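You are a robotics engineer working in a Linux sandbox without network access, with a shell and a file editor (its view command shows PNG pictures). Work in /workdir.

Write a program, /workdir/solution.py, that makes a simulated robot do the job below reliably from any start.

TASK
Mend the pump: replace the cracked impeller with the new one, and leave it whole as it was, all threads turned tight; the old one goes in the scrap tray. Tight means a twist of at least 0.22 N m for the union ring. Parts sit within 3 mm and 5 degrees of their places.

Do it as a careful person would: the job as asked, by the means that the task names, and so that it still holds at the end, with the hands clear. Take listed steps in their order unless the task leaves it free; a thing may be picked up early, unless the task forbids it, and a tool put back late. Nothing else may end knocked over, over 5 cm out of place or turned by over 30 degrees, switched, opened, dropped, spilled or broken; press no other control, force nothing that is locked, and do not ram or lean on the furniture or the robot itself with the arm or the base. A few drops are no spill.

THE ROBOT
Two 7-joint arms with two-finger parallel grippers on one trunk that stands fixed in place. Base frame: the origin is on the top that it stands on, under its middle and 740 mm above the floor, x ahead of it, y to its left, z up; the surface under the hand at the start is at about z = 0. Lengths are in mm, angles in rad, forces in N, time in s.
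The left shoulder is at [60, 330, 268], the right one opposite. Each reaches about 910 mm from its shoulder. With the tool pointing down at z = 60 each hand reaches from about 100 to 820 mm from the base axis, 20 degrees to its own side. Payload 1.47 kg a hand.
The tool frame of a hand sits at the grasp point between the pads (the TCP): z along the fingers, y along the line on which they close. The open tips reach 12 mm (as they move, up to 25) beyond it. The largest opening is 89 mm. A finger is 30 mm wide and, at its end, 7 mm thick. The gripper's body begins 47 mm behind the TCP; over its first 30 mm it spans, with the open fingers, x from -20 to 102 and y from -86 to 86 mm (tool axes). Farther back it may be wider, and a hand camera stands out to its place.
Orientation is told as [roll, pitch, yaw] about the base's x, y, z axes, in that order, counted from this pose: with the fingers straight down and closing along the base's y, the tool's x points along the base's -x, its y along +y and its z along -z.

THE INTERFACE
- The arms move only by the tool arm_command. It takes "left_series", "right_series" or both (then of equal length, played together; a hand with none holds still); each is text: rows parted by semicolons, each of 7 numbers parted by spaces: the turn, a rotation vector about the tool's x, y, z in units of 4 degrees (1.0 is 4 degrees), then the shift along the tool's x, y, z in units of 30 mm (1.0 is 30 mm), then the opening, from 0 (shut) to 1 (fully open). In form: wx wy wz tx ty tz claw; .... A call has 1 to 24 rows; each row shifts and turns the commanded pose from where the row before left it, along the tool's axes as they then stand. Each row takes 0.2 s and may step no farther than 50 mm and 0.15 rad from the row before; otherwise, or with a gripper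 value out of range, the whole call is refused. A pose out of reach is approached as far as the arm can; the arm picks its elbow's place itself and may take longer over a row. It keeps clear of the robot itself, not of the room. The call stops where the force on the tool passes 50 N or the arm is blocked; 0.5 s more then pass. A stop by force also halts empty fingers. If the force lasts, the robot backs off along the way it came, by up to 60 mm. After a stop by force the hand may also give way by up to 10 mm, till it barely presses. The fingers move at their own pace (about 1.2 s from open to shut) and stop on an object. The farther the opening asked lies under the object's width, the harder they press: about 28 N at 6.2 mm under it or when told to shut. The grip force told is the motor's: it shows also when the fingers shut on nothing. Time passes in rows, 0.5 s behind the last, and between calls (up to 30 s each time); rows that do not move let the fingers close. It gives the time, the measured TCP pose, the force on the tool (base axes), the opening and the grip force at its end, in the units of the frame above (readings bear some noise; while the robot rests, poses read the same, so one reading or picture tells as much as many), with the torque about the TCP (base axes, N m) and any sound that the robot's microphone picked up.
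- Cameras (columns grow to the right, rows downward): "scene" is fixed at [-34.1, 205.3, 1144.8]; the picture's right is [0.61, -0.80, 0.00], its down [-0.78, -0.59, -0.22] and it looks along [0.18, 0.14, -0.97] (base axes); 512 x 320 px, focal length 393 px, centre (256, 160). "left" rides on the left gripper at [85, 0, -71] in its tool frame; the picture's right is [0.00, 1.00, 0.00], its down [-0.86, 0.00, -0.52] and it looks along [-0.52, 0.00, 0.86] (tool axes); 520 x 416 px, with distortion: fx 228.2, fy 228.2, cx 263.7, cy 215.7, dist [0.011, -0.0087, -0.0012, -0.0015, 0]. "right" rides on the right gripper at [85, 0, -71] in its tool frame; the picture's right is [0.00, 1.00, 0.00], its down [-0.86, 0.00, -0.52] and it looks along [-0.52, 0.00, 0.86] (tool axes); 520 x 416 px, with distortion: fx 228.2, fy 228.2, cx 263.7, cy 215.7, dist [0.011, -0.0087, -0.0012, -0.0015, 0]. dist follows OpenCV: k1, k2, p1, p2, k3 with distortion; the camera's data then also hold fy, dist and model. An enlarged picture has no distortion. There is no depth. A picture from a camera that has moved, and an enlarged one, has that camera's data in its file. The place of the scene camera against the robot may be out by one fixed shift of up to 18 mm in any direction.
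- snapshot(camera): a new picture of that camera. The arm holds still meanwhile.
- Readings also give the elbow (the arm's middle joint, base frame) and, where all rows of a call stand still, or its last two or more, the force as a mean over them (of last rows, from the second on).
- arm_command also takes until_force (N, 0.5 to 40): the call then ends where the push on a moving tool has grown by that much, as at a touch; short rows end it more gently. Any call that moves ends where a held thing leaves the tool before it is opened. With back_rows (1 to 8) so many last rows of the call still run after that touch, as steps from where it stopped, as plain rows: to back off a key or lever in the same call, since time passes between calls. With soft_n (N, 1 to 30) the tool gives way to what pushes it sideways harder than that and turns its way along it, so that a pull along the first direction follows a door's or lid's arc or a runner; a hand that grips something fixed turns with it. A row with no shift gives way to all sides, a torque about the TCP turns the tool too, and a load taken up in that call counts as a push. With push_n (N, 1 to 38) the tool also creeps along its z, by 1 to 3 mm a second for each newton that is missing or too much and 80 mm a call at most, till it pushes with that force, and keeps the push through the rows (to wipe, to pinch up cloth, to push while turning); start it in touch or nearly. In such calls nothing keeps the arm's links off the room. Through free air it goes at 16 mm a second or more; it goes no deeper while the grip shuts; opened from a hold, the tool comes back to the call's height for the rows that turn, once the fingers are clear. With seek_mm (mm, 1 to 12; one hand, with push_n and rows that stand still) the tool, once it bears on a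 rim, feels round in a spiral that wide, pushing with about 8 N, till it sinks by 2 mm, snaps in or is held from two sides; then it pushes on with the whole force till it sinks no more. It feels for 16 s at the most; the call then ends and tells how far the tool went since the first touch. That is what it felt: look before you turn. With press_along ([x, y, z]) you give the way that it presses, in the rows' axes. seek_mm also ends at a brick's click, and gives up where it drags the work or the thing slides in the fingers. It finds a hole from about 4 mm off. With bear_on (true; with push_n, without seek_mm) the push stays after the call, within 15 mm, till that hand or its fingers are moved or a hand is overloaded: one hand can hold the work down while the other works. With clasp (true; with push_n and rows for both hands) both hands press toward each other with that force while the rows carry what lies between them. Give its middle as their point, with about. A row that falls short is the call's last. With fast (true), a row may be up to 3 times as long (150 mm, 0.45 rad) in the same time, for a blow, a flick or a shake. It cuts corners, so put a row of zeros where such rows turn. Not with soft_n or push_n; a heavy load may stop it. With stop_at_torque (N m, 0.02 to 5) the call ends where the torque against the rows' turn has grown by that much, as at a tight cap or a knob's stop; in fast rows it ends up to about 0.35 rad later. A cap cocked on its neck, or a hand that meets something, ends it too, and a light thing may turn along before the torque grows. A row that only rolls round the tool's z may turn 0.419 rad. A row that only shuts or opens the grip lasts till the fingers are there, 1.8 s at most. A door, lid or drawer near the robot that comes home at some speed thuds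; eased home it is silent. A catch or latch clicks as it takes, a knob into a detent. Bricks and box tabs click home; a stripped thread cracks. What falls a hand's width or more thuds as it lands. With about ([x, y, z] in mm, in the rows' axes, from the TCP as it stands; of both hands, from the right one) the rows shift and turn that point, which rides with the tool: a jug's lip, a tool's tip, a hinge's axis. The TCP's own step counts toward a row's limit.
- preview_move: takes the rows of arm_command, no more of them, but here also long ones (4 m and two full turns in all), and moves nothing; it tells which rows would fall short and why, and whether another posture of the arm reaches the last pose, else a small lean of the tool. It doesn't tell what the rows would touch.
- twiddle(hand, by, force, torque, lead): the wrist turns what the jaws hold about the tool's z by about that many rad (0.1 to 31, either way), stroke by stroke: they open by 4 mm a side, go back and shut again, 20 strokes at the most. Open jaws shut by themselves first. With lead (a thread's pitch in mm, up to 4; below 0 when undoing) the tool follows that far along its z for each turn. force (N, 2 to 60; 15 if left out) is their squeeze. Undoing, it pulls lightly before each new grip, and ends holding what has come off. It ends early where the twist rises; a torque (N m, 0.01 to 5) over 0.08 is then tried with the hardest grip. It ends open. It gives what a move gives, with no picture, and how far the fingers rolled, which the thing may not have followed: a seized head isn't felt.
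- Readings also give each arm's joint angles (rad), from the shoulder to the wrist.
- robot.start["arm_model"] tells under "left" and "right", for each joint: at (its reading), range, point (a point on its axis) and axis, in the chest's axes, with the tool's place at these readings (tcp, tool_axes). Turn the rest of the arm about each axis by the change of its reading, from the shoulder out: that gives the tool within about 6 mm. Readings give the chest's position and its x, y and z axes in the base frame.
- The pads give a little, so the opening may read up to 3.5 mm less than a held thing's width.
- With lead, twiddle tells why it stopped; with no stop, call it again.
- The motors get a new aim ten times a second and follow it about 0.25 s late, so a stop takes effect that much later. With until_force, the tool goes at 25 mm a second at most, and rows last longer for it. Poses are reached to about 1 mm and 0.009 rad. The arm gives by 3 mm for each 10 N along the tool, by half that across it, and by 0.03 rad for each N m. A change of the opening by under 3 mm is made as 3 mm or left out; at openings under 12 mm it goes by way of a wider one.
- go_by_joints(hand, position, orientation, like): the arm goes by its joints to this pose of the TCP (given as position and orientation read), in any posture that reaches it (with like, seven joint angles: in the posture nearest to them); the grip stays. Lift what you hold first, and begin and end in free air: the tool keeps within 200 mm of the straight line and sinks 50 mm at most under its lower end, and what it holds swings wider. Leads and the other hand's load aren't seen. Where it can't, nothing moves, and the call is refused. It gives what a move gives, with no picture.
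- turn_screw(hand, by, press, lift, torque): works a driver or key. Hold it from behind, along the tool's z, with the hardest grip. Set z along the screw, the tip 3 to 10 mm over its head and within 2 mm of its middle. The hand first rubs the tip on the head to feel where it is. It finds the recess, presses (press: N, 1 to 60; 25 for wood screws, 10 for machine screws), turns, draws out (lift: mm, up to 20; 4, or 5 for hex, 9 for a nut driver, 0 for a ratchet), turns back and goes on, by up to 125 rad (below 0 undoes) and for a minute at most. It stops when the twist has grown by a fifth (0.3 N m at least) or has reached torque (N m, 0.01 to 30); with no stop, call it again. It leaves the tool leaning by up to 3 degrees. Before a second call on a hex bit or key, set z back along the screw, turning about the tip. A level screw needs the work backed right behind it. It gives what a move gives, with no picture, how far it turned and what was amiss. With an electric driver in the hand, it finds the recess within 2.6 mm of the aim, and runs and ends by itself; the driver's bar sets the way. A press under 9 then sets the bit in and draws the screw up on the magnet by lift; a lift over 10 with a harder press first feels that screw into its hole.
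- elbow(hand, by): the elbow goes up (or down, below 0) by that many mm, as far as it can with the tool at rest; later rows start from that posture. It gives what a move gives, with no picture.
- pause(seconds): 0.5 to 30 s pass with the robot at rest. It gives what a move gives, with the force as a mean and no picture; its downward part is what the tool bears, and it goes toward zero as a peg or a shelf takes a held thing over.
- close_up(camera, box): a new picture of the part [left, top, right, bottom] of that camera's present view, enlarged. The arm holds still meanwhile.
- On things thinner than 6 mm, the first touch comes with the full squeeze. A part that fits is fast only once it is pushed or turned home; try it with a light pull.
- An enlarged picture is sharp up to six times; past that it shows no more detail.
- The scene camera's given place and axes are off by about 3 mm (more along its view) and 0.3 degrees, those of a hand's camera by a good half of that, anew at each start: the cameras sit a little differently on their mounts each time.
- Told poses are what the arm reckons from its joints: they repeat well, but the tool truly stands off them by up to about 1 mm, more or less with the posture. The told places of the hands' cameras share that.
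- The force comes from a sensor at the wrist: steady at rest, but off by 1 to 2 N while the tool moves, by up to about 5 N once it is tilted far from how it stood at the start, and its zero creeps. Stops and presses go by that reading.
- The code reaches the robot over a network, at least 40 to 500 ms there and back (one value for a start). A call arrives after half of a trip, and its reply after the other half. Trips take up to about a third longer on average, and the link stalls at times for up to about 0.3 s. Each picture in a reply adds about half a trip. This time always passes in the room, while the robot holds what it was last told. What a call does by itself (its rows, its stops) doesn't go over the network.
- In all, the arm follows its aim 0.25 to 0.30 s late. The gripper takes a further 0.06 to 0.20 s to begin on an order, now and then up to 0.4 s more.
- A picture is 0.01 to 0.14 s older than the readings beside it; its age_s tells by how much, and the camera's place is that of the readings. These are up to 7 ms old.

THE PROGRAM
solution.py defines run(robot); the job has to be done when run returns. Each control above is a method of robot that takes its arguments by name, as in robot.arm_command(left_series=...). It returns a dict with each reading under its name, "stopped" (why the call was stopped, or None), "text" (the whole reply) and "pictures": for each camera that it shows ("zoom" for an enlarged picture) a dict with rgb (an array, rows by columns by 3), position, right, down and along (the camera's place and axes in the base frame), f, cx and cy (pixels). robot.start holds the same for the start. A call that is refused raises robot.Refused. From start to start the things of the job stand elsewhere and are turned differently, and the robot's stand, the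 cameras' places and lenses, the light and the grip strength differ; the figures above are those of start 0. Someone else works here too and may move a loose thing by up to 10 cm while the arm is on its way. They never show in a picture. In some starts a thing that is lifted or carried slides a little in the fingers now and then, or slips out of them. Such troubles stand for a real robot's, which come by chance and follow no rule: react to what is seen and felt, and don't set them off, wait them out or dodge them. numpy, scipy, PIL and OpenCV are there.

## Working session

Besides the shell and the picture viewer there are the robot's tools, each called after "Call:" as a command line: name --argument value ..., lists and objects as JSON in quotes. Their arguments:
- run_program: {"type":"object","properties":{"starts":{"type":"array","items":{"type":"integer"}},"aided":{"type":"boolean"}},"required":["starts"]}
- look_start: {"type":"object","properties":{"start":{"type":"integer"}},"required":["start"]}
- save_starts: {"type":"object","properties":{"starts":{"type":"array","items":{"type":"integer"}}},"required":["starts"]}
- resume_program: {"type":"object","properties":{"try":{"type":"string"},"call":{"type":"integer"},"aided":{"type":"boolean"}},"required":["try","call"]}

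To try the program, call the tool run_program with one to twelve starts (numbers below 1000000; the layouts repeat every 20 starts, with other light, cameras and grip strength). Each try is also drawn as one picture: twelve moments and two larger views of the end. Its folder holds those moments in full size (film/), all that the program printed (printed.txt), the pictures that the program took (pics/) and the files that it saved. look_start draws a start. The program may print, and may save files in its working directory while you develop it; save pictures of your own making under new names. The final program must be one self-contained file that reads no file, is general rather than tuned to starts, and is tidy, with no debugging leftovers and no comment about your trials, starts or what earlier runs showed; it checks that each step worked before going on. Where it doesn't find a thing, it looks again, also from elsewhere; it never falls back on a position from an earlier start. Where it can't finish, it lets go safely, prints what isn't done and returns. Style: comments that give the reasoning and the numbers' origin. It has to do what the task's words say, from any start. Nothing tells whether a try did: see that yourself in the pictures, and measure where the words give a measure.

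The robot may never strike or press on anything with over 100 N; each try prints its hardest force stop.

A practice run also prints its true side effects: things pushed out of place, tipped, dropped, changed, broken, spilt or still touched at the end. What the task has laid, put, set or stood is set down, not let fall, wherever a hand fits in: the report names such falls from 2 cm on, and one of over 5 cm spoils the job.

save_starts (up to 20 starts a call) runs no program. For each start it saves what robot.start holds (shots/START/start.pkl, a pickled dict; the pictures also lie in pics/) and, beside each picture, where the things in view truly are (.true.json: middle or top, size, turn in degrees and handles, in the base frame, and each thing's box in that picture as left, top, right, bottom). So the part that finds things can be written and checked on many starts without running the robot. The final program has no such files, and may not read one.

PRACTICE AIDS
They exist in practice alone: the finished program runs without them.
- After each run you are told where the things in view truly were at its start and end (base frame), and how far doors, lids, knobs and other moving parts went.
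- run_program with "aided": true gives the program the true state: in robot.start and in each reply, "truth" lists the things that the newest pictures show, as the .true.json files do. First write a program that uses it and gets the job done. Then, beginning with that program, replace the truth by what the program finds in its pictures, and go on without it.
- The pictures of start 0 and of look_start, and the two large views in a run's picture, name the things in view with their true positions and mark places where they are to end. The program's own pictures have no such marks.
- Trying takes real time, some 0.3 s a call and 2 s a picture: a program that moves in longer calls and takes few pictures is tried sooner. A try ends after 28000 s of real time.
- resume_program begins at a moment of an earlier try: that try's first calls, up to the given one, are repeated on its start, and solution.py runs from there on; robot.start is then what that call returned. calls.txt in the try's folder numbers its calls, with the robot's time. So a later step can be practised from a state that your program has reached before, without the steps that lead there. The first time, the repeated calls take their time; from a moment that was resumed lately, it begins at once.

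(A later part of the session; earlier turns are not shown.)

```bash
cd /workdir && sed -n 1,300p src/p7_job.py
```

```text
# ------------------------------------------------------------------ the job

PITCH = 2.5                 # of the ring's thread, which holds for three turns
TURNS = 3
STROKE = np.pi / 2          # one stroke of the wrist on the ring
LOOK = 80                   # parts are measured from this far above the height at which they are taken
TRAY_FLOOR = 4
HOUSING_TOP = 111
# Board, and motor with housing; then the circles on which the board's corners and the outlet lie.
# Those are mostly air, so a hand may feel its way into them if nothing else will do.
MAYBE = 1 / 6
PUMP_SHAPE = [(50, 12, 1), (31, 126, 1), (80, 14, MAYBE), (58, 100, MAYBE)]


class Mender:
    def __init__(self, robot):
        self.arms = Arms(robot)
        self.arms.things = self.things
        self.ring, self.cover, self.old, self.new = self.parts = new_parts()
        self.pump = self.tray = None
        self.hand = self.posture = None     # the hand that works on the pump, and its arm's posture there

    def things(self):
        things = [(p.place, p.radius, p.height, 1) if p.standing else (p.place, p.radius + 12, min(p.height, 2 * p.radius), 1)
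                  for p in self.parts if p.place is not None]
        if self.pump is not None:
            things += [(self.pump, *size) for size in PUMP_SHAPE]
            if self.cover.place is None and self.cover not in self.arms.held.values():
                things.append((self.pump, 12, self.cover.seat + self.cover.height, 1))
        return things + ([] if self.tray is None else [(self.tray, 80, 24, MAYBE)])

    # ---- finding things

    def survey(self):
        """Look round from where the hands stand, and from elsewhere until pump and tray are found."""
        arms = self.arms
        shots = arms.panorama('left') + arms.panorama('right') + [arms.shot('scene')]
        for camera in arms.tint:
            arms.tint[camera] = tint_of([arms.view(*shot) for shot in shots if shot[0] == camera])
        views = [arms.view(*shot) for shot in shots]
        elsewhere = self.viewpoints((300, 0))
        while True:
            arms.room = room = Room(views)
            self.pump, self.tray = next(iter(room.pumps()), None), room.tray(views)
            feet = [(chain.shoulder, 70) for chain in arms.chain.values()] + [((0, 0), 60)]
            room.map_obstacles(self.pump, feet + [(xy, 88) for xy in (self.pump, self.tray) if xy is not None])
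            if self.pump is not None and self.tray is not None:
                break
            more = next(elsewhere, None)
            if more is None:
                raise Trouble('the pump or the scrap tray is nowhere to be seen')
            views = views + more
        self.new.place = next(iter(room.sightings(self.new, views, self.taken(self.new))), None)
        note('survey', self.pump, self.tray, self.new.place)  #D
        self.choose_hand()

    def hover(self, xy, height):
        """Bring an empty hand to a height over a place. Gives that hand, or None."""
        arms = self.arms
        for hand in sorted(HANDS, key=lambda hand: abs(apart(arms.chain[hand].shoulder, xy) - 400) - 200 * (hand == self.hand)):
            if not arms.held[hand]:
                with contextlib.suppress(Trouble):
                    arms.visit(hand, xy, height, OPENING)
                    arms.jaws(hand, OPENING)
                    return hand

    def viewpoints(self, around):
        """Panoramas from high over the bench: first over one place, then over others, ever farther from it."""
        arms = self.arms
        grid = PLAN[10::50, 10::50][arms.room.margin[10::50, 10::50] > 40][:, :2]
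        for xy in [np.array(around, float)] + sorted(grid, key=lambda xy: apart(xy, around))[1:12]:
            hand = self.hover(xy, 330)
            if hand:
                yield [arms.view(*shot) for shot in arms.panorama(hand)] + [arms.look('scene')]

    def taken(self, part):
        """Patches in which something other than this part has been seen."""
        others = [(p.place, p.radius + 8) for p in self.parts if p is not part and p.place is not None]
        return others + [(self.pump, 84 if part.colour == 'brass' else 50)]

    def leads(self, part):
        """Points at which a loose part may be, from ever wider looks round the place where it was. Colour
        alone does not tell it from the pump, so the pump is looked at closely in any case."""
        last, part.place, tried = self.pump if part.place is None else part.place, None, []
        if apart(last, self.pump) < 20:
            yield at(self.pump, 125)
        for count, views in enumerate(self.viewpoints(last)):
            for view in views:
                self.hide_others(view, part)
            dump('views', (views, self.taken(part) + tried, part.name, TRUTH.get(NAMES.get(part.name, part.name))))  #D
            for xy in self.arms.room.sightings(part, views, self.taken(part) + tried, last)[:2]:
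                yield at(xy, 20)
                tried.append((xy, 15))
            if count == 0 and apart(last, self.pump) < 200:
                yield at(self.pump, 125)
                for way in circle(4) @ rz(0.4)[:2, :2]:
                    yield at(self.pump + 50 * way, 30)

    def hide_others(self, view, part):
        """Leave out the loose parts that have the same colour as this one."""
        view.hide([(*p.place, p.height / 2 if p.standing else p.radius, p.radius + (6 if p.standing else 13))
                   for p in self.parts if p is not part and p.place is not None and p.colour == part.colour])

    def inspect(self, part, point):
        """The pose of the part if close pictures from several sides show it near a point, or None."""
        arms = self.arms
        for _ in range(2):
            hand = self.hover(point[:2], CARRY)
            if not hand:
                return None
            views = [arms.zoom(hand, point, 70) for _ in arms.quarter_turns(hand)]
            for view in views:
                view.hide([(*self.pump, z, 30) for z in (30, 60, 90) if point[2] < HOUSING_TOP])
                self.hide_others(view, part)
            foot, axis, overlap = part.locate(views, point, 0 if point[2] < HOUSING_TOP else part.seat)
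            middle, lowest = foot + axis * part.height / 2, part.lowest(foot, axis)
            note('locate', part.name, point, foot, axis, 'low', lowest, 'ov', overlap, off(part, middle[:2]), [keep(v, 'l', part, foot, axis) for v in views][0])  #D
            # Something has to bear it: the bench, the tray, the pump's board or the pump itself.
            out = apart(middle, self.pump)
            borne = 70 < lowest < 135 if out < 35 else lowest < (24 if out < 90 else 13)
            if overlap < 0.45 or not borne:
                return None
            if apart(middle, point) < 40:
                break
            point = middle
        if overlap < part.likely:
            return None
        if lowest < 8:                      # heights are less sure than that it rests on the bench
            foot[2] -= lowest - TRAY_FLOOR * (apart(middle, self.tray) < 45)
        part.place = middle[:2]
        return foot, axis

    def find(self, part):
        """The pose of a part that is not known to stand at its place."""
        for point in self.leads(part):
            pose = self.inspect(part, point)
            if pose:
                return pose
        raise Trouble(f'the {part.name} is nowhere to be found')

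    def measure(self, hand, part, xy, foot=0):
        """The place of an upright part near xy, from a close picture taken straight over it; or None."""
        arms = self.arms
        for spread in (30, 6, 6):
            arms.move(hand, at(xy, foot + part.grip + LOOK))
            view = arms.zoom(hand, at(xy, foot + part.height / 2), part.radius + spread + 8)
            self.hide_others(view, part)
            if foot and part is self.ring:      # the cover's barb hides some of it
                view.shown &= ~ndimage.binary_dilation(view.colour('brass'), iterations=2)
            guesses = xy + np.mgrid[-spread:spread + 1:6, -spread:spread + 1:6].reshape(2, -1).T
            seen, _, overlap = part.fit([view], lambda numbers: (at(numbers, foot), UP), [guesses])
            seen = seen[:2]
            note('measure', part.name, seen, round(overlap, 2), 'off', off(part, seen), keep(view, 'm', part, at(seen, foot)))  #D
            if overlap < 0.5:
                return None
            if apart(seen, xy) < 4 or apart(seen, xy) > 25:
                break
            xy = seen
        return seen

    # ---- taking and putting down

    def grasp(self, hand, part, width=None):
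        """Shut the jaws with their full force, and open them again unless they stop at the part's width."""
        width = width or part.width
        if abs(self.arms.jaws(hand, part.width - 12) - width) < 3.5:
            return True
        note('bad grasp', part.name, self.arms.read(hand, 'grip_width'))  #D
        self.arms.jaws(hand, width + part.play)
        return False

    def let_go(self, hand, **how):
        arms = self.arms
        part, arms.held[hand] = arms.held[hand], None
        arms.jaws(hand, arms.read(hand, 'grip_width') + part.play)
        arms.rise(hand, **how)

    def lift(self, hand, part, by):
        self.arms.held[hand], part.place = part, None
        self.arms.shift(hand, by * UP, step=12)

    def pick_up(self, hand, part):
        """Take a part that stands on the bench. False if it does not stand at its place."""
        arms = self.arms
        arms.jaws(hand, part.opening)
        # In the posture in which it was set down, or else near that at the pump: the arm swings round while it is empty.
        like = self.posture if part.posture is None else part.posture
        arms.visit(hand, part.place, part.grip, part.opening, like=like if hand == self.hand else None)
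        seen = self.measure(hand, part, part.place)
        if seen is None or apart(seen, part.place) > 20:
            part.place, part.standing = part.place if seen is None else seen, seen is not None
            return False
        arms.settle(hand, at(seen, part.height + 29))
        touch = arms.sink(hand, part.grip, step=4, until_force=5)
        if touch or not self.grasp(hand, part):
            note('pick failed', touch)  #D
            part.standing = False
            return False
        self.lift(hand, part, LOW)
        return True

    def grips(self, part, foot, axis):
        """Ways to take a part however it lies: (worth, hand, TCP, tool axes, width, how it is then righted).
        The jaws close across its axis; the hand leans along that, and rolls round it."""
        heading, floor = math.atan2(axis[1], axis[0]), part.lowest(foot, axis)
        floor = max(floor, HOUSING_TOP) if floor > 60 and not part.hole else floor
        rolls = np.radians([0, -20, 20, -35, 35] if abs(axis[2]) < 0.9 else [0, -30, 30, -60, 60, 90])
        for handle, side, lean, roll in itertools.product(part.handles, (-1, 1), np.radians(range(-45, 46, 15)), rolls):
            axes = Rotation.from_rotvec(roll * axis).as_matrix() @ down(heading + np.pi * (side < 0), side * lean)
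            place, hold = part.hold(foot, axis, handle, axes, floor)
            if hold > 0.2:
                righted = part.righted(axes.T @ (foot - place), axes.T @ axis)
                worth = min(hold, 0.6) - 0.6 * max(righted[0], 0.1) + 0.3 * axes[2, 2] ** 2 - 0.25 * (handle[2] > part.width)
                for hand in HANDS:
                    options = self.arms.options(hand, place[:2], place[2], handle[2] + part.play, touching=part.place, tools=[axes])
                    for slack, _ in options[:1]:
                        yield worth + 0.08 * min(slack, 8) + 0.1 * (hand == self.hand), hand, place, axes, handle[2], righted

    def stand_up(self, part, foot, axis):
        """Take a part that lies, or sits on something, and put it on free bench as upright as the hand can
        turn it. False if no hand finds room to try."""
        arms = self.arms
        # Chance has a small say, so that a grip that fails is not tried over and over.
        grips = sorted(self.grips(part, foot, axis), key=lambda grip: arms.random.uniform(0, 0.1) - grip[0])
        for worth, hand, place, axes, width, (tilt, lean, rest) in grips[:6]:
            note('stand up', part.name, len(grips), worth, hand, place, 'z', axes[:, 2], 'w', width, 'tilt, left, lean', np.degrees([math.acos(axis[2]), tilt, lean]), rest)  #D
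            arms.jaws(hand, width + part.play)
            try:
                arms.visit(hand, place[:2], place[2], width + part.play, touching=part.place, tools=[axes])
            except Trouble:
                continue
            before = place - 45 * axes[:, 2]
            if not arms.move(hand, before + 20 * UP, axes, until_force=6):
                arms.settle(hand, before, axes)
                arms.move(hand, place, axes, step=4, until_force=5)
            note('approach', arms.place(hand) - place, arms.read(hand, 'wrist_force'))  #D
            if np.linalg.norm(arms.place(hand) - place) < 4 and self.grasp(hand, part, width):
                self.lift(hand, part, LOW)
                self.put_aside(hand, {hand, self.hand}, rest, lean)
                part.standing = tilt < 0.1
            else:
                arms.shift(hand, -30 * axes[:, 2])
            return True
        return False

    def fetch(self, hand, part):
        """Get a loose part into a hand. If it is out of reach, the other hand passes it on."""
        arms = self.arms

        def takers():
            return [h for h in (hand, other(hand)) if arms.options(h, part.place, part.grip, part.opening)]
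        for _ in range(12):
            if part.place is not None and part.standing and takers():
                taker = takers()[0]
                if self.pick_up(taker, part):
                    if taker == hand:
                        return
                    self.put_aside(taker, HANDS)
            else:
                foot, axis = self.find(part)
                part.standing = axis[2] > math.cos(0.2) and part.lowest(foot, axis) < 2 and bool(takers())
                if not part.standing and not self.stand_up(part, foot, axis):
                    self.clear_round(hand, part)
        raise Trouble(f'the {part.name} cannot be picked up')

    def clear_round(self, hand, part):
        """Move the part that stands nearest to one that the hands cannot get at."""
        neighbours = [p for p in self.parts if p.standing and p.place is not None
                      and apart(p.place, part.place) < 130 and apart(p.place, self.tray) > 45]
        if not neighbours:
            raise Trouble(f'the {part.name} lies where no hand can take it')
        self.fetch(hand, min(neighbours, key=lambda p: apart(p.place, part.place)))
        self.put_aside(hand, {hand, self.hand})

    def set_down(self, hand, xy, rest, axes=None):
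        """Lower the held part until it stands, with the TCP at about the height rest, and let go.
        False if it meets something well before."""
        arms = self.arms
        part = arms.held[hand]
        arms.move(hand, at(xy, arms.aim[hand][0][2]), axes, step=20)
        slide = part.height - part.handles[0][0]        # so far it may have slid down in the fingers
        if arms.sink(hand, rest + slide + 2, step=5, until_force=5):
            arms.rise(hand, rest + LOW)
            return False
        arms.sink(hand, rest - 9, step=1.5, until_force=2.5)
        note('set down', part.name, arms.place(hand) - at(xy, rest), arms.read(hand, 'wrist_force'))  #D
        part.place, part.standing = arms.place(hand)[:2], True
        part.posture = arms.joints(hand) if hand == self.hand and arms.axes(hand)[2, 2] < -0.99 else None
        self.let_go(hand)
        return True

    def ground_is(self, hand, xy, radius, test):
        """Whether what the hand's camera shows of the ground round xy passes a test."""
        view = self.arms.look(hand)
        good, shown = view.sample(test(view), PLAN[near(xy, radius)])
        note('ground', xy, (good & shown).sum(), shown.sum(), len(shown), 'true', true_in_hand(self.arms, hand))  #D
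        return (good & shown).sum() >= 0.88 * shown.sum()
```

```bash
cd /workdir && sed -n 300,600p src/p7_job.py; cat src/debug.py; cat build.py; cat src/x_*.py
```

```text
    def put_aside(self, hand, takers, rest=None, lean=0.0):
        """Stand the held part on bare bench near the pump, where all of takers reach it with ease."""
        arms, room = self.arms, self.arms.room
        part = arms.held[hand]
        rest = part.grip if rest is None else rest
        free = room.bare & (room.margin > 30) & ~patches([thing[:2] for thing in self.things()])
        space = ndimage.distance_transform_edt(free) * CELL
        score = space.clip(0, 110) - 0.25 * np.linalg.norm(PLAN[..., :2] - self.pump, axis=-1) - 1000 * (space < 55)
        for taker in takers:    # an arm works best 330 to 560 mm from its column
            score -= (abs(np.linalg.norm(PLAN[..., :2] - arms.chain[taker].shoulder[:2], axis=-1) - 445) - 115).clip(0)
        for _ in range(16):
            xy = PLAN.reshape(-1, 3)[score.argmax(), :2] * 1.0
            score[near(xy, 60)] = -np.inf
            if (all(any(slack > 10 for slack, _ in arms.options(h, xy, part.grip, part.opening)) for h in takers)
                    and any(slack > 0 for slack, _ in arms.options(hand, xy, rest, part.opening, tools=down(YAWS, lean)))):
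                arms.visit(hand, xy, rest, part.opening, tools=down(YAWS, lean))
                # Something may have been put there since the survey.
                if (self.ground_is(hand, xy, 50, lambda view: view.bare(0.2, 180))
                        and self.set_down(hand, xy, rest, down(yaw_of(arms.axes(hand)), lean))):
                    return True
        raise Trouble(f'there is no free place for the {part.name}')

    def tray_spot(self, hand):
        """A place in the tray that this hand reaches, as near the middle as will do; or None."""
        def worth(xy):
            options = self.arms.options(hand, xy, TRAY_FLOOR + self.old.grip, self.old.opening, touching=self.tray)
            return min(options[0][0], 25) - 0.1 * apart(xy, self.tray) if options else -np.inf
        # 25 mm along and 8 mm across keep the impeller 15 mm from the rim.
        spots = [self.tray[:2] + (rz(self.tray[2]) @ [25 * along, 8 * across, 0])[:2]
                 for along, across in [(0, 0), *itertools.product((-1, 1), repeat=2)]]
        worths = [worth(spots[0])]
        worths += [worth(xy) for xy in spots[1:] if worths[0] < 22]
        return spots[np.argmax(worths)] if max(worths) > -np.inf else None

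    def scrap(self):
        """Stand the cracked impeller, which the pump's hand holds, in the tray."""
        arms, hand, old = self.arms, self.hand, self.old
        if self.tray_spot(hand) is None:
            self.put_aside(hand, HANDS)
            hand = other(hand)
            self.fetch(hand, old)
        spot = self.tray_spot(hand)
        if spot is not None:
            arms.visit(hand, spot, TRAY_FLOOR + old.grip, old.opening, touching=self.tray)
            red = self.ground_is(hand, spot, 24, lambda view: view.colour('red') | (view.light > 160))     # or glaring
            if red and self.set_down(hand, spot, TRAY_FLOOR + old.grip):
                return True
        # The tray has been moved: free the hand and look for it.
        self.put_aside(hand, {hand, self.hand})
        self.tray = next((tray for tray in map(arms.room.tray, self.viewpoints(self.tray[:2])) if tray is not None), None)
        if self.tray is None:
            raise Trouble('the scrap tray is nowhere to be seen')
        return False

    # ---- at the pump

    def choose_hand(self):
        """The hand with the most room at the pump; each thing that it cannot reach costs a handing over."""
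        def worth(hand):
            options = self.arms.options(hand, self.pump, self.ring.seat + self.ring.grip, self.ring.opening, STROKE)
            misses = sum([self.tray_spot(hand) is None, self.new.place is not None
                          and not self.arms.options(hand, self.new.place, self.new.grip, self.new.opening)])
            return min(options[0][0], 25) + 0.01 * options[0][0] - 18 * misses if options else -np.inf
        self.hand = max(HANDS, key=worth)

    def over_pump(self):
        """Every visit uses the same posture, so that the arm's own errors repeat."""
        self.posture = self.arms.visit(self.hand, self.pump, self.ring.seat + self.ring.grip, self.ring.opening,
                                       roll=STROKE, like=self.posture)

    def feel(self, part):
        """The TCP's height when the fingertips touch the top of a part on the pump."""
        arms, hand = self.arms, self.hand
        opening, tips = (38, 24) if part.hole else (0, 25)      # on the ring they stand beside the cover's cone
        top = part.seat + part.height + tips
        arms.rise(hand, top + 21)
        arms.jaws(hand, opening)
        arms.settle(hand, at(self.pump, top + 18))
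        arms.sink(hand, top - 6, step=1.5, until_force=3)
        height = arms.place(hand)[2]
        note('feel', part.name, height, height - top)  #D
        arms.shift(hand, 5 * UP)
        return height

    def on_ring(self, yaw, turns):
        """Take a new grip on the ring, which is this many turns undone."""
        arms, hand, ring = self.arms, self.hand, self.ring
        place = at(self.pump, ring.seat + ring.grip + PITCH * np.clip(turns, 0, TURNS))
        arms.jaws(hand, ring.opening)
        if arms.place(hand)[2] > place[2] + 8 and arms.sink(hand, place[2], step=4, until_force=8):
            raise Trouble('something is in the way of the fingers at the union ring')
        arms.shift(hand, (place - arms.aim[hand][0]) * UP, wrap(yaw_of(arms.aim[hand][1]) - yaw) * UP, spin=0.3)
        if np.linalg.norm(place - arms.aim[hand][0]) > 0.4 or arms.aim[hand][1][2, 2] > -math.cos(0.008):
            arms.move(hand, place)
        if not self.grasp(hand, ring):
            raise Trouble('the union ring is not between the fingers')
        self.centre(turns)

    def centre(self, turns):
        """The jaws centre the tool on the ring along their line, and that corrects the pump's place."""
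        if turns < TURNS - 1:
            line = self.arms.axes(self.hand)[:2, 1]
            self.pump = self.pump + line * (line @ (self.arms.place(self.hand)[:2] - self.pump))

    def unscrew(self, turns=0.0):
        """Undo the ring until it comes away in the hand."""
        arms, hand = self.arms, self.hand
        yaw = yaw_of(arms.chain[hand].tool(self.posture)[1])
        while turns < 2 * TURNS:
            self.on_ring(yaw, turns)
            stop = arms.shift(hand, PITCH * STROKE / (2 * np.pi) * UP, -STROKE * UP, spin=0.14 if turns == 0 else 0.25)
            turns += STROKE / (2 * np.pi)
            self.centre(turns)
            note('undo', turns, self.pump, arms.place(hand), arms.read(hand, 'wrist_force'), arms.read(hand, 'wrist_torque'), bool(stop))  #D
            # A light pull tells whether the thread has let go: if not, the arm gives way by under 10 mm.
            if turns > TURNS and not arms.shift(hand, 16 * UP, step=2, until_force=7):
                arms.held[hand] = self.ring
                return
        raise Trouble('the union ring does not come off')

    def take_off_ring(self):
        arms, hand, ring = self.arms, self.hand, self.ring
        self.over_pump()
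        seen = self.measure(hand, ring, self.pump, ring.seat)
        if seen is None:
            raise Trouble('the union ring is not on the pump')
        self.pump, axes = seen, arms.axes(hand)
        self.over_pump()
        ring.top = self.feel(ring)
        self.unscrew()
        arms.bias[hand] = axes.T @ at(seen - self.pump, 0)
        note('bias', arms.bias[hand], 'pump off', off(self.cover, self.pump))  #D

    def take_out(self, part):
        """Lift the cover off the pump, or pull the impeller off its spindle."""
        arms, hand = self.arms, self.hand
        self.over_pump()
        part.top = self.feel(part)
        for _ in range(3):
            arms.jaws(hand, part.opening)
            arms.settle(hand, at(self.pump, part.top + 5))
            touch = arms.sink(hand, part.seat + part.grip, step=4, until_force=6)
            if not touch and self.grasp(hand, part):
                # The arm gives way by up to 28 mm before a tight impeller begins to move.
                arms.held[hand] = part
                stop = arms.shift(hand, 46 * UP, step=2)
                note('pull', arms.place(hand), arms.read(hand, 'wrist_force'), stop)  #D
                return
            arms.rise(hand)
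        raise Trouble(f'the {part.name} cannot be gripped')

    def lower_in(self, part, rest, allowed):
        """Lower the held part down the pump's axis until it bears, no more than allowed above the height
        rest. If it does not get there, it sits askew in the fingers, and is put aside for a new grip."""
        arms, hand = self.arms, self.hand
        self.over_pump()
        arms.look(hand)  #D
        note('in hand', true_in_hand(arms, hand))  #D
        if not arms.move(hand, at(self.pump, 135 + part.grip), until_force=5):
            arms.settle(hand, at(self.pump, 130 + part.grip))
            arms.sink(hand, rest + part.grip - 6, step=2, until_force=4)
        note('lower', part.name, arms.place(hand) - at(self.pump, rest + part.grip), arms.read(hand, 'wrist_force'))  #D
        if arms.place(hand)[2] > rest + part.grip + allowed:
            arms.shift(hand, push_n=9, seek_mm=3)
            note('sought', part.name, arms.place(hand) - at(self.pump, rest + part.grip), arms.read(hand, 'wrist_force'))  #D
        if arms.place(hand)[2] > rest + part.grip + allowed:
            self.put_aside(hand, [hand])
            return False
        return True

    def sits(self, part, top):
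        """Whether a part that has been put on the pump is as low as it belongs; if not, it is loose again."""
        high = self.feel(part) - top
        note('sits', part.name, high)  #D
        part.place, part.standing = None if abs(high) < 1.5 else self.pump, False
        return abs(high) < 1.5

    def fit_impeller(self):
        """The rotor meets its push fit 14 mm above its seat. That takes up to 35 N."""
        arms, hand, new = self.arms, self.hand, self.new
        if not self.lower_in(new, new.seat, 17):
            return False
        arms.shift(hand, rows=8, push_n=37, soft_n=6)
        note('pushed', arms.place(hand)[2] - new.seat - new.grip, arms.read(hand, 'wrist_force'))  #D
        self.let_go(hand, height=self.old.top + 21)
        if 0.5 < self.feel(new) - self.old.top < 17:    # it is not quite home, so the fingertips press on its stem
            note('press')  #D
            arms.shift(hand, -5 * UP)
            arms.shift(hand, rows=12, push_n=38)
        return self.sits(new, self.old.top)

    def fit_cover(self):
        """Its spigot has 1 mm of play in the housing; on the rim it stands 3 to 4 mm too high."""
        if not self.lower_in(self.cover, self.cover.seat, 2):
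            return False
        self.let_go(self.hand, height=self.cover.top + 21)
        return self.sits(self.cover, self.cover.top)

    def fit_ring(self):
        arms, hand, ring = self.arms, self.hand, self.ring
        if not self.lower_in(ring, ring.seat + PITCH * TURNS, 3):
            return False
        yaw = yaw_of(arms.axes(hand)) + STROKE
        arms.held[hand], turns, tight = None, TURNS, False
        while turns > -2 and not tight:
            self.on_ring(yaw, turns)
            stop = arms.shift(hand, -PITCH * STROKE / (2 * np.pi) * UP, STROKE * UP, spin=0.2 if turns > 0.6 else 0.1, stop_at_torque=0.15)
            turns -= max(0.05, wrap(yaw - yaw_of(arms.axes(hand))) / (2 * np.pi))
            note('screw', turns, arms.place(hand), arms.read(hand, 'wrist_force'), arms.read(hand, 'wrist_torque'), bool(stop))  #D
            if stop:
                # Once the ring is home, 0.27 rad more winds the wrist up to about 0.7 N m; 0.22 are asked for.
                self.on_ring(yaw, turns)
                arms.shift(hand, turn=0.27 * UP, spin=0.03)
                note('over', np.degrees(wrap(yaw - yaw_of(arms.axes(hand)))), arms.read(hand, 'wrist_torque'))  #D
                tight = arms.read(hand, 'wrist_torque')[2] > 0.4
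        arms.jaws(hand, ring.opening)
        if self.sits(ring, ring.top) and tight:
            return True
        ring.place = None
        self.unscrew(max(turns, 0))
        self.put_aside(hand, [hand])
        return False

    def transfer(self, part, put, take=None):
        """Get a part into the pump's hand and put it away, until that has worked."""
        for attempt in range(6):
            try:
                if take and attempt == 0:
                    take()
                else:
                    self.fetch(self.hand, part)
                checkpoint(self, 'held_' + part.name[:3])  #D
                if put():
                    return
            except Lost:
                note('LOST', part.name, part.place)  #D
                print(f'The {part.name} has slipped out of the fingers.')
        raise Trouble(f'the {part.name} cannot be brought to its place')

    def steps(self):
        def aside():
            return self.put_aside(self.hand, [self.hand])
        return [('find the pump and the scrap tray', self.survey),
                ('take the union ring off', lambda: self.transfer(self.ring, aside, self.take_off_ring)),
                ('take the cover off', lambda: self.transfer(self.cover, aside, lambda: self.take_out(self.cover))),
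                ('scrap the cracked impeller', lambda: self.transfer(self.old, self.scrap, lambda: self.take_out(self.old))),
                ('fit the new impeller', lambda: self.transfer(self.new, self.fit_impeller)),
                ('put the cover on', lambda: self.transfer(self.cover, self.fit_cover)),
                ('screw the union ring tight', lambda: self.transfer(self.ring, self.fit_ring))]

    def withdraw(self, hand):
        """Leave a hand empty, open and above everything. What it still holds goes on free bench, or
        else straight down until it bears."""
        arms = self.arms
        with contextlib.suppress(Trouble, Lost):
            if arms.held[hand]:
                self.put_aside(hand, [hand])
        with contextlib.suppress(Lost):
            if arms.held[hand]:
                arms.sink(hand, 20, step=4, until_force=4)
        arms.held[hand] = None
        arms.jaws(hand, arms.read(hand, 'grip_width') + 15)
        arms.rise(hand, CARRY + 30, until_force=15)


def run(robot):
    mender = Mender(robot)
    steps = mender.steps()
    try:
        while steps:
            steps[0][1]()
            steps.pop(0)
        print('The pump is mended and the cracked impeller is in the scrap tray.')
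    except (Trouble, robot.Refused) as error:
        print(f'Stopped: {error}. Not done:', '; '.join(name for name, _ in steps))
    finally:
        for hand in HANDS:
            mender.withdraw(hand)
        finish(mender)  #D


# ---- practice only
import os, pickle
np.set_printoptions(precision=2, suppress=True, linewidth=220)
LOG, TRUTH, CLOCK, COUNT = [], {}, [0, 0], [0]
NAMES = {'cover': 'pump cover'}
def note(*a):
    LOG.append(f'{CLOCK[1]:3d} {CLOCK[0]:5.0f} ' + ' '.join(f'{x:.2f}' if isinstance(x, (float, np.floating)) else str(x) for x in a))
    open('log.txt', 'a').write(LOG[-1] + '\n')
def watch(arms, control, arguments, reply):
    CLOCK[0] = reply.get('time', CLOCK[0]); CLOCK[1] += 1
    for t in reply.get('truth', []):
        TRUTH[t['name']] = t
    if 'left_position' in reply:
        h = arguments.get('hand') or ('left' if 'left_series' in arguments else 'right')
        rows = np.array([[float(v) for v in r.split()] for r in arguments.get(h + '_series', '0 0 0 0 0 0 0').split(';')])
        opts = {k: v for k, v in arguments.items() if not k.endswith('series') and k not in ('hand', 'position', 'orientation', 'like')}
        f = lambda v, n=1: ' '.join(f'{x:.{n}f}' for x in v)
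        open('trace.txt', 'a').write(f"{CLOCK[1]:3d} {CLOCK[0]:5.1f} {control[:3]} {h[0]} n{len(rows)} [{f(rows[:, :3].sum(0) * 4)} | {f(rows[:, 3:6].sum(0) * 30)}] {opts or ''} p {f(arms.place(h))} o {f(np.degrees(arms.read(h, 'orientation')))} F {f(arms.read(h, 'wrist_force'))} T {f(arms.read(h, 'wrist_torque'), 2)} w {arms.read(h, 'grip_width'):.1f} g {arms.read(h, 'gripper_force'):.0f} q {f(arms.joints(h), 2)} {'STOP' if reply['stopped'] else ''}\n")
    extra = [x for x in reply.get('text', '').split('\n') if x and not x.startswith(('left_', 'right_', 'head pan', 'chest', 'time', 'left joints', 'right joints', 'truth'))]
    extra = [x for x in extra if 'changed by as much' not in x and 'grew by the amount asked' not in x]
    if extra and control not in ('snapshot', 'close_up'):
        note('   >', control, [x[:170] for x in extra])
def off(part, xy):
    t = TRUTH.get(NAMES.get(part.name, part.name))
    return t and (np.array(xy) - t['centre'][:2], t['tilt'])
def true_in_hand(arms, hand):
    part = arms.held[hand]; t = part and TRUTH.get(NAMES.get(part.name, part.name))
    return t and (arms.axes(hand).T @ (t['centre'] - arms.place(hand)) - [0, 0, part.grip - part.height / 2], t['tilt'])
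def keep(view, tag, part=None, foot=None, axis=UP):
    COUNT[0] += 1; name = f'k{COUNT[0]:02d}{tag}'
    im = view.rgb[:, :, ::-1].clip(0, 255).astype(np.uint8).copy()
    pickle.dump(dict(rgb=im[:, :, ::-1], position=view.eye, right=view.axes[0], down=view.axes[1], along=view.axes[2], f=view.f,
                     cx=view.centre[0], cy=view.centre[1], shown=np.packbits(view.shown), part=part and part.name, foot=foot, axis=axis,
                     truth=part and TRUTH.get(NAMES.get(part.name, part.name))), open(name + '.pkl', 'wb'))
    if part is not None:
        cv2.drawContours(im, cv2.findContours(np.uint8(part.silhouette(view, foot, axis) > .5), cv2.RETR_LIST, cv2.CHAIN_APPROX_NONE)[0], -1, (255, 0, 255), 1)
    cv2.imwrite(name + '.jpg', im[::-1, ::-1])
    return name
def finish(mender):
    print('calls', CLOCK[1], 'time', CLOCK[0])
def checkpoint(m, name):
    a = m.arms
    state = dict(room={k: v for k, v in vars(a.room).items() if k not in ('views', 'bare_masks')}, parts=[vars(p) for p in m.parts],
                 mender={k: v for k, v in vars(m).items() if k not in ('arms', 'parts', 'ring', 'cover', 'old', 'new')},
                 arms=dict(claw=a.claw, bias=a.bias, aim=a.aim, tint=a.tint, state=dict(a.state, pictures={})), held={h: p and p.name for h, p in a.held.items()},
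                 start=a.robot.start, call=CLOCK[1])
    import gzip
    pickle.dump(state, gzip.open(f'cp_{name}_{CLOCK[1]}.gz', 'wb', 1))
class Proxy:
    def __init__(self, robot, start): self._robot, self.start = robot, start
    def __getattr__(self, name): return getattr(self._robot, name)
def restore(robot, path):
    import gzip, glob
    s = pickle.load(gzip.open(glob.glob(path)[0]))
    m = Mender(Proxy(robot, s['start'])); a = m.arms
    a.room = Room.__new__(Room); vars(a.room).update(s['room']); vars(m).update(s['mender']); vars(a).update(s['arms'])
    for p, v in zip(m.parts, s['parts']):
        vars(p).update({k: v[k] for k in ('place', 'posture', 'top', 'standing') if k in v})
    a.held = {h: next((p for p in m.parts if p.name == n), None) for h, n in s['held'].items()}
    CLOCK[1] = s['call']
    return m
def dump(name, thing):
    import gzip
    views, rest = thing[0], thing[1:]
    small = [dict(rgb=v.rgb.clip(0, 255).astype(np.uint8), position=v.eye, right=v.axes[0], down=v.axes[1], along=v.axes[2], f=v.f, cx=v.centre[0], cy=v.centre[1], shown=v.shown) for v in views]
    pickle.dump((small, *rest), gzip.open(f'{name}_{CLOCK[1]}.gz', 'wb', 1))
import glob,sys
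final='final' in sys.argv
src=''.join(open(f).read() for f in sorted(glob.glob('/workdir/src/p[1-9]*.py')))
if final: src=''.join(l for l in src.splitlines(True) if not l.rstrip().endswith('#D'))
else:
    src+=open('/workdir/src/debug.py').read()
    for a in sys.argv[1:]:
        src+='\n'+(open(a).read() if a.endswith('.py') else a)+'\n'
compile(src,'solution.py','exec'); open('/workdir/solution.py','w').write(src); print(len(src.splitlines()),'lines')
def run(robot):
    m = Mender(robot)
    m.survey(); m.choose_hand(); checkpoint(m, 'surveyed'); m.unscrew(); checkpoint(m, 'ring')
    m.put_aside(m.hand, [m.hand]); m.take_out(m.cover); checkpoint(m, 'cover'); m.put_aside(m.hand, [m.hand]); m.take_out(m.old); checkpoint(m, 'old')
    m.put_aside(m.hand, [m.hand]); checkpoint(m, 'apart')
    print(TRUTH['new impeller'], TRUTH['pump cover'], TRUTH['union ring'])
    print(os.path.exists('/workdir/build.py'), os.getcwd())
def drop(m, hand, h, v, way):
    a = m.arms; part = a.held[hand]
    a.sink(hand, part.grip + h)
    step = a.axes(hand).T @ at(way, 0) * v * 0.2 / 30
    rows = ['0 0 0 %.4f %.4f %.4f %.3f' % (*step, c) for c in [a.claw[hand]] * (2 if v < 150 else 1) + [min(1, part.opening / 89 + .2)] * 2]
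    a.held[hand] = None; a.claw[hand] = min(1, part.opening / 89 + .2)
    p0 = a.place(hand)
    a.call('arm_command', **{hand + '_series': '; '.join(rows)}); a.aim[hand] = a.pose(hand)
    a.call('pause', seconds=3); a.rise(hand, 260)
    return p0[:2] + way * v * 0.2 * (len(rows) - 1.5)
def run(robot):
    m = restore(robot, CP); a = m.arms; hand = m.hand
    rng = np.random.default_rng(); H, V = HV[rng.integers(len(HV))]
    for part in (m.old, m.cover, m.ring, m.new):
        m.fetch(hand, part)
        way = unit(np.array(AWAY) - a.place(hand)[:2] + rng.normal(0, 30, 2))
        p = drop(m, hand, H, V, way)
        name = NAMES.get(part.name, part.name); TRUTH.pop(name, None)
        a.look('scene'); a.look(hand)
        t = TRUTH.get(name)
        print(part.name, H, V, t and (round(apart(t['centre'], p)), t['centre'], t['tilt'], t['yaw'], t['size'], t['foot_top_z']))
        if t and t['centre'][2] > 0:
            xy = np.array(t['centre'][:2]); part.place = xy
            try:
                a.visit(hand, xy, 130, 40); a.move(hand, at(xy, 130))
                keep(a.zoom(hand, np.array(t['centre']), 55), 'd', part, at(xy, 0))
                print('    later', TRUTH[name]['centre'])
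            except Trouble as e: print(e)
def carry_on(m, first):
    """Go on with the job from a checkpoint at which a part is held; first = index of the step."""
    puts = {1: (m.ring, lambda: m.put_aside(m.hand, [m.hand])), 2: (m.cover, lambda: m.put_aside(m.hand, [m.hand])), 3: (m.old, m.scrap),
            4: (m.new, m.fit_impeller), 5: (m.cover, m.fit_cover), 6: (m.ring, m.fit_ring)}
    try:
        m.transfer(*puts[first], lambda: None)
        for name, step in m.steps()[first + 1:LAST + 1]:
            step()
        print('done')
    except Trouble as e:
        print('Stopped', e)
    for hand in HANDS: m.withdraw(hand)
    finish(m)
LAST = 6
def run(robot):
    carry_on(restore(robot, CP), FIRST)
def run(robot):
    m = restore(robot, CP); a = m.arms
    a.held = dict.fromkeys(HANDS); a.state = robot.start; a.aim = {h: a.pose(h) for h in HANDS}
    part = getattr(m, PART); part.place, part.standing = a.place(m.hand)[:2], False
    try:
        for name, step in m.steps()[FIRST:LAST + 1]: step()
        print('done')
    except Trouble as e:
        print('Stopped', e)
    finish(m)
```

```bash
cd /workdir && cat t_edge.py t_loc.py t_plan.py lg.py ed.py; ls; ls runs | tail -30
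```

```text
from t_loc import *
def edge(part,views,foot,axis,scale=0.3):
    good=total=0
    for view in views:
        mask=part.silhouette(view,foot,axis)
        blur=1.2*view.f/np.linalg.norm(foot-view.eye)
        rim=(cv2.morphologyEx(np.uint8(mask>0.5),cv2.MORPH_GRADIENT,np.ones((3,3)))>0)&view.shown
        looks=np.dstack([np.log(view.rgb.clip(0)+15),part.likeness(view)])
        inside,outside=(cv2.GaussianBlur(looks*w[...,None],(0,0),blur)[rim]/cv2.GaussianBlur(w,(0,0),blur)[rim,None] for w in (mask,1-mask)) if rim.any() else (np.zeros((0,4)),)*2
        good+=(np.clip(abs(inside-outside)[:,:3].max(1)/scale,0,1)*np.clip(2*inside[:,3],0,1)).sum(); total+=rim.sum()
    return good/(total+50)
def f(r):
    vs,part,t=views_of(r[0]); return edge(part,vs,r[3],r[4])
if __name__=='__main__':
    R=pickle.load(open('/tmp/loc.pkl','rb')); E=Pool(2).map(f,R)
    for name in sorted({r[2] for r in R}):
        for tag,sel in (('true',lambda r:r[6] is not None and r[6]<13),('false',lambda r:r[6] is None or r[6]>=13)):
            x=sorted([(round(r[5],2),round(float(e),2),round(r[10])) for r,e in zip(R,E) if r[2]==name and sel(r)],key=lambda x:x[0]+x[1],reverse=tag=='false')
            print(name,tag,len(x),[(float(a),b,c) for a,b,c in x[:9]])
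# offline re-fit of the recorded locate pictures
import sys,re,glob,time
exec(open('/workdir/solution.py').read())
from multiprocessing import Pool
def cases(pat):
    for d in sorted(glob.glob(pat)):
        L=[l for l in open(d+'/log.txt') if ' locate ' in l]
        ks=sorted(glob.glob(d+'/k*.pkl'),key=lambda f:int(re.search(r'k(\d+)',os.path.basename(f))[1]))
        firsts=[int(re.search(r'k(\d+)l',l)[1]) for l in L]
        for l,n in zip(L,firsts):
            fs=[]
            for k in range(n,n+4):
                f=f'{d}/k{k:02d}l.pkl'
                if (k>n and k in firsts) or not os.path.exists(f): break
                fs.append(f)
            yield fs,np.array([float(x) for x in re.search(r'\[(.*?)\]',l)[1].split()])
def views_of(fs):
    ps=[pickle.load(open(f,'rb')) for f in fs]; vs=[]
    for p in ps:
        v=View(p)
        if 'shown' in p: v.shown=np.unpackbits(p['shown'])[:v.shown.size].reshape(v.shown.shape)>0
        vs.append(v)
    return vs,[x for x in new_parts() if x.name==ps[0]['part']][0],ps[-1]['truth']
def one(c):
    cv2.setNumThreads(1)
    fs,point=c; vs,part,t=views_of(fs); t0=time.time()
    foot,axis,ov=part.locate(vs,point,0 if point[2]<111 else part.seat)
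    mid=foot+axis*part.height/2
    return fs,point,part.name,foot,axis,ov,t and np.linalg.norm(mid-t['centre']),t and t['tilt'],t and apart(point,t['centre']),time.time()-t0,part.lowest(foot,axis)
if __name__=='__main__':
    R=Pool(os.cpu_count()).map(one,[c for p in sys.argv[1:] for c in cases(p)])
    pickle.dump(R,open('/tmp/loc.pkl','wb'))
    print(len(R),'cases', np.mean([r[9] for r in R]))
    for r in R:
        if r[6] is not None and r[8]<60 and (r[6]>12 or abs(math.degrees(math.acos(r[4][2]))-r[7])>10): print('miss',r[0][0],r[2],f'ov {r[5]:.2f} err {r[6]:.1f} tilt {math.degrees(math.acos(r[4][2])):.0f}/{r[7]} lead {r[8]:.0f} low {r[10]:.0f}')
from off import *
import time
def note(*a): pass
def watch(*a): pass
np.set_printoptions(precision=2)
class Fake:
    def __init__(s,st): s.start=st
def setup(S):
    V,T,st=load(S); M=Mender(Fake(st)); A=M.arms; A.room=R=Room(V)
    M.pump=R.pumps()[0]; M.tray=R.tray(V)
    R.map_obstacles(M.pump,[(M.pump,88),(M.tray,88),((60,330),70),((60,-330),70),((0,0),60)])
    M.new.place=R.sightings(M.new,V,M.taken(M.new))[0]
    return M,A,R,T
if __name__=='__main__':
  for S in map(int,sys.argv[1:]):
    M,A,R,T=setup(S)
    out=[]; t0=time.time()
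    for h in HANDS:
        out.append(f'| {h} now {A.slack(h,A.joints(h),89):.0f}')
        for n,xy,low,op,roll,tch in (('pump',M.pump,126,73,np.pi/2,M.pump),('imp',M.new.place,59,34,0,M.new.place),('tray',M.tray_spot(h),63,34,0,M.tray)):
            o=A.options(h,xy,low,op,roll,None,tch) if xy is not None else []
            out.append(f'{n} {o[0][0]:.0f}' if o else f'{n} --')
            if o and o[0][0]<12: A.slack(h,o[0][1],op,tch); out[-1]+='('+'bench room fixed self lim str b o r c i t'.split()[np.array(A.gaps).min(1).argmin()]+')'
    M.choose_hand()
    print(S,M.hand,*out,round(np.degrees(M.tray[2])),T['scrap'].get('turn'),round(time.time()-t0,1))
import sys,glob,re
# lg.py first_run_number [regex to keep | -regex to drop]
n=sys.argv[1].split('-'); pat=sys.argv[2] if len(sys.argv)>2 else '-undo|screw|visit|pull'
for d in sorted(glob.glob('runs/*')):
    k=int(d[5:8])
    if int(n[0])<=k<=int(n[-1]):
        try: L=open(d+'/log.txt').read().splitlines()
        except FileNotFoundError: L=[]
        L=[l for l in L if (not re.search(pat[1:],l) if pat[0]=='-' else re.search(pat,l))]
        if L: print('==',d)
        for l in L: print(re.sub(r' +',' ',l.replace('array',''))[:int(sys.argv[3]) if len(sys.argv)>3 else 170])
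def sub(f,a,b):
    f='/workdir/src/'+f; s=open(f).read(); assert s.count(a)==1,(f,a,s.count(a)); open(f,'w').write(s.replace(a,b))
def span(f,a,b,new):
    """replace from the start of a up to the start of b"""
    f='/workdir/src/'+f; s=open(f).read(); assert s.count(a)==1,(f,a,s.count(a)); i=s.index(a); j=s.index(b,i+1) if b else len(s); open(f,'w').write(s[:i]+new+s[j:])
build.py
data
ed.py
kin0.py
kin1.py
lg.py
lib0.py
mont.py
off.py
pics
runs
shots
solution.py
src
src_bak1
src_bak2
start0
stats.py
stats2.py
summ.py
t_edge.py
t_fam.py
t_fit.py
t_fit2.py
t_kin.py
t_loc.py
t_map.py
t_plan.py
t_prof.py
t_room.py
t_sight.py
v_sv.py
014_start6
015_start12
015_start2
015_start4
015_start7
016_start2
016_start4
017_start13
017_start16
018_start16
019_start16
020_start16
021_start16
022_start16
023_start12
023_start3
024_start12
025_start12
026_start10
026_start11
026_start13
026_start14
026_start15
026_start16
026_start17
026_start18
026_start19
026_start5
026_start8
026_start9
```

```bash
cd /workdir && python build.py && sed -i "s/A.slack(h,o\[0\]\[1\],op,tch); out\[-1\]+='('+'bench room fixed self lim str b o r c i t'.split()\[np.array(A.gaps).min(1).argmin()\]+')'/out[-1]+='('+'bench room trunk column self lim str a b c d e f g h'.split()[A.gaps(h,o[0][1],op,tch).min(0).argmin()]+')'/" t_plan.py && (python t_plan.py 0 1 2 3 4 5 6 7 8 9 > /tmp/a.txt 2>&1 & python t_plan.py 10 11 12 13 14 15 16 17 18 19 > /tmp/b.txt 2>&1; wait; cat /tmp/a.txt /tmp/b.txt | cut -c1-200); python t_edge.py | cut -c1-260
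```

```text
1549 lines
0 left | left now 97 pump 82 imp 42 tray 40 | right now 92 pump 105 imp 45 tray -- 90 None 0.9
1 right | left now 118 pump 38 imp -2(d) tray -- | right now 88 pump 35 imp -2(d) tray 62 135 None 0.8
2 right | left now 87 pump 23 imp -- tray -2(str) | right now 105 pump 34 imp -2(column) tray 62 90 None 1.0
3 left | left now 108 pump 92 imp 48 tray 32 | right now 55 pump 71 imp 48 tray -- 90 None 0.9
4 right | left now 64 pump -- imp -- tray 37 | right now 95 pump 46 imp -0(column) tray 62 86 None 1.2
5 left | left now 92 pump 91 imp 40 tray 32 | right now 101 pump 63 imp 40 tray -- 90 None 0.9
6 right | left now 117 pump 30 imp 10(trunk) tray -- | right now 97 pump 39 imp 10(trunk) tray 62 135 None 0.9
7 left | left now 83 pump 90 imp 47 tray 20 | right now 109 pump 125 imp 40 tray -- 90 None 1.0
8 right | left now 72 pump 12(lim) imp -- tray 34 | right now 114 pump 26 imp 4(column) tray 36 90 None 0.9
9 left | left now 116 pump 87 imp 58 tray 25 | right now 107 pump 80 imp 39 tray -- 87 None 1.1
10 left | left now 76 pump 74 imp 33 tray 38 | right now 99 pump 75 imp 33 tray -- 90 None 1.0
11 left | left now 89 pump 65 imp 58 tray 44 | right now 85 pump 102 imp 58 tray -- 87 None 0.9
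12 right | left now 76 pump 3(lim) imp 44 tray 32 | right now 96 pump 29 imp -- tray 62 90 None 1.0
13 right | left now 89 pump 32 imp 22 tray -- | right now 69 pump 32 imp 54 tray 54 135 None 0.8
14 left | left now 57 pump 65 imp 18 tray 25 | right now 103 pump 72 imp 18 tray -- 90 None 1.0
15 right | left now 111 pump 16 imp -0(d) tray -- | right now 96 pump 11(lim) imp -0(d) tray 62 135 None 0.9
16 left | left now 96 pump 96 imp 58 tray 35 | right now 105 pump 125 imp 37 tray -- 90 None 0.8
17 left | left now 40 pump 73 imp 21 tray 18 | right now 100 pump 67 imp 21 tray -- 86 None 1.0
18 left | left now 123 pump 76 imp 33 tray 18 | right now 96 pump 55 imp 33 tray -- 90 None 1.0
19 left | left now 85 pump 59 imp 7(d) tray 36 | right now 113 pump 64 imp 7(d) tray -- 90 None 0.9
cover true 34 [(0.9200000166893005, 0.75, 7), (0.7699999809265137, 0.97, -3), (0.7799999713897705, 0.98, -1), (0.9200000166893005, 0.85, 9), (0.9300000071525574, 0.84, 10), (0.7799999713897705, 0.99, -1), (0.7799999713897705, 0.99, -1), (0.7799999713897705, 0.
cover false 33 [(0.6299999952316284, 0.7, 34), (0.6399999856948853, 0.52, 110), (0.6000000238418579, 0.29, -10), (0.550000011920929, 0.34, -10), (0.5600000023841858, 0.3, -10), (0.5600000023841858, 0.28, -10), (0.5400000214576721, 0.29, -10), (0.52999997138977
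cracked impeller true 4 [(0.8700000047683716, 0.74, 6), (0.800000011920929, 0.85, -5), (0.8600000143051147, 0.86, -5), (0.9300000071525574, 0.84, -6)]
cracked impeller false 4 [(0.5400000214576721, 0.55, -5), (0.5400000214576721, 0.52, -4), (0.5199999809265137, 0.52, -10), (0.5400000214576721, 0.3, -10)]
new impeller true 1 [(0.75, 0.56, -1)]
new impeller false 9 [(0.4300000071525574, 0.46, 1), (0.46000000834465027, 0.38, 70), (0.4699999988079071, 0.36, 8), (0.46000000834465027, 0.34, -5), (0.5699999928474426, 0.14, 1), (0.49000000953674316, 0.18, 9), (0.33000001311302185, 0.24, 30), (0.37999999523
union ring true 1 [(0.8999999761581421, 0.89, -1)]
union ring false 0 []
```

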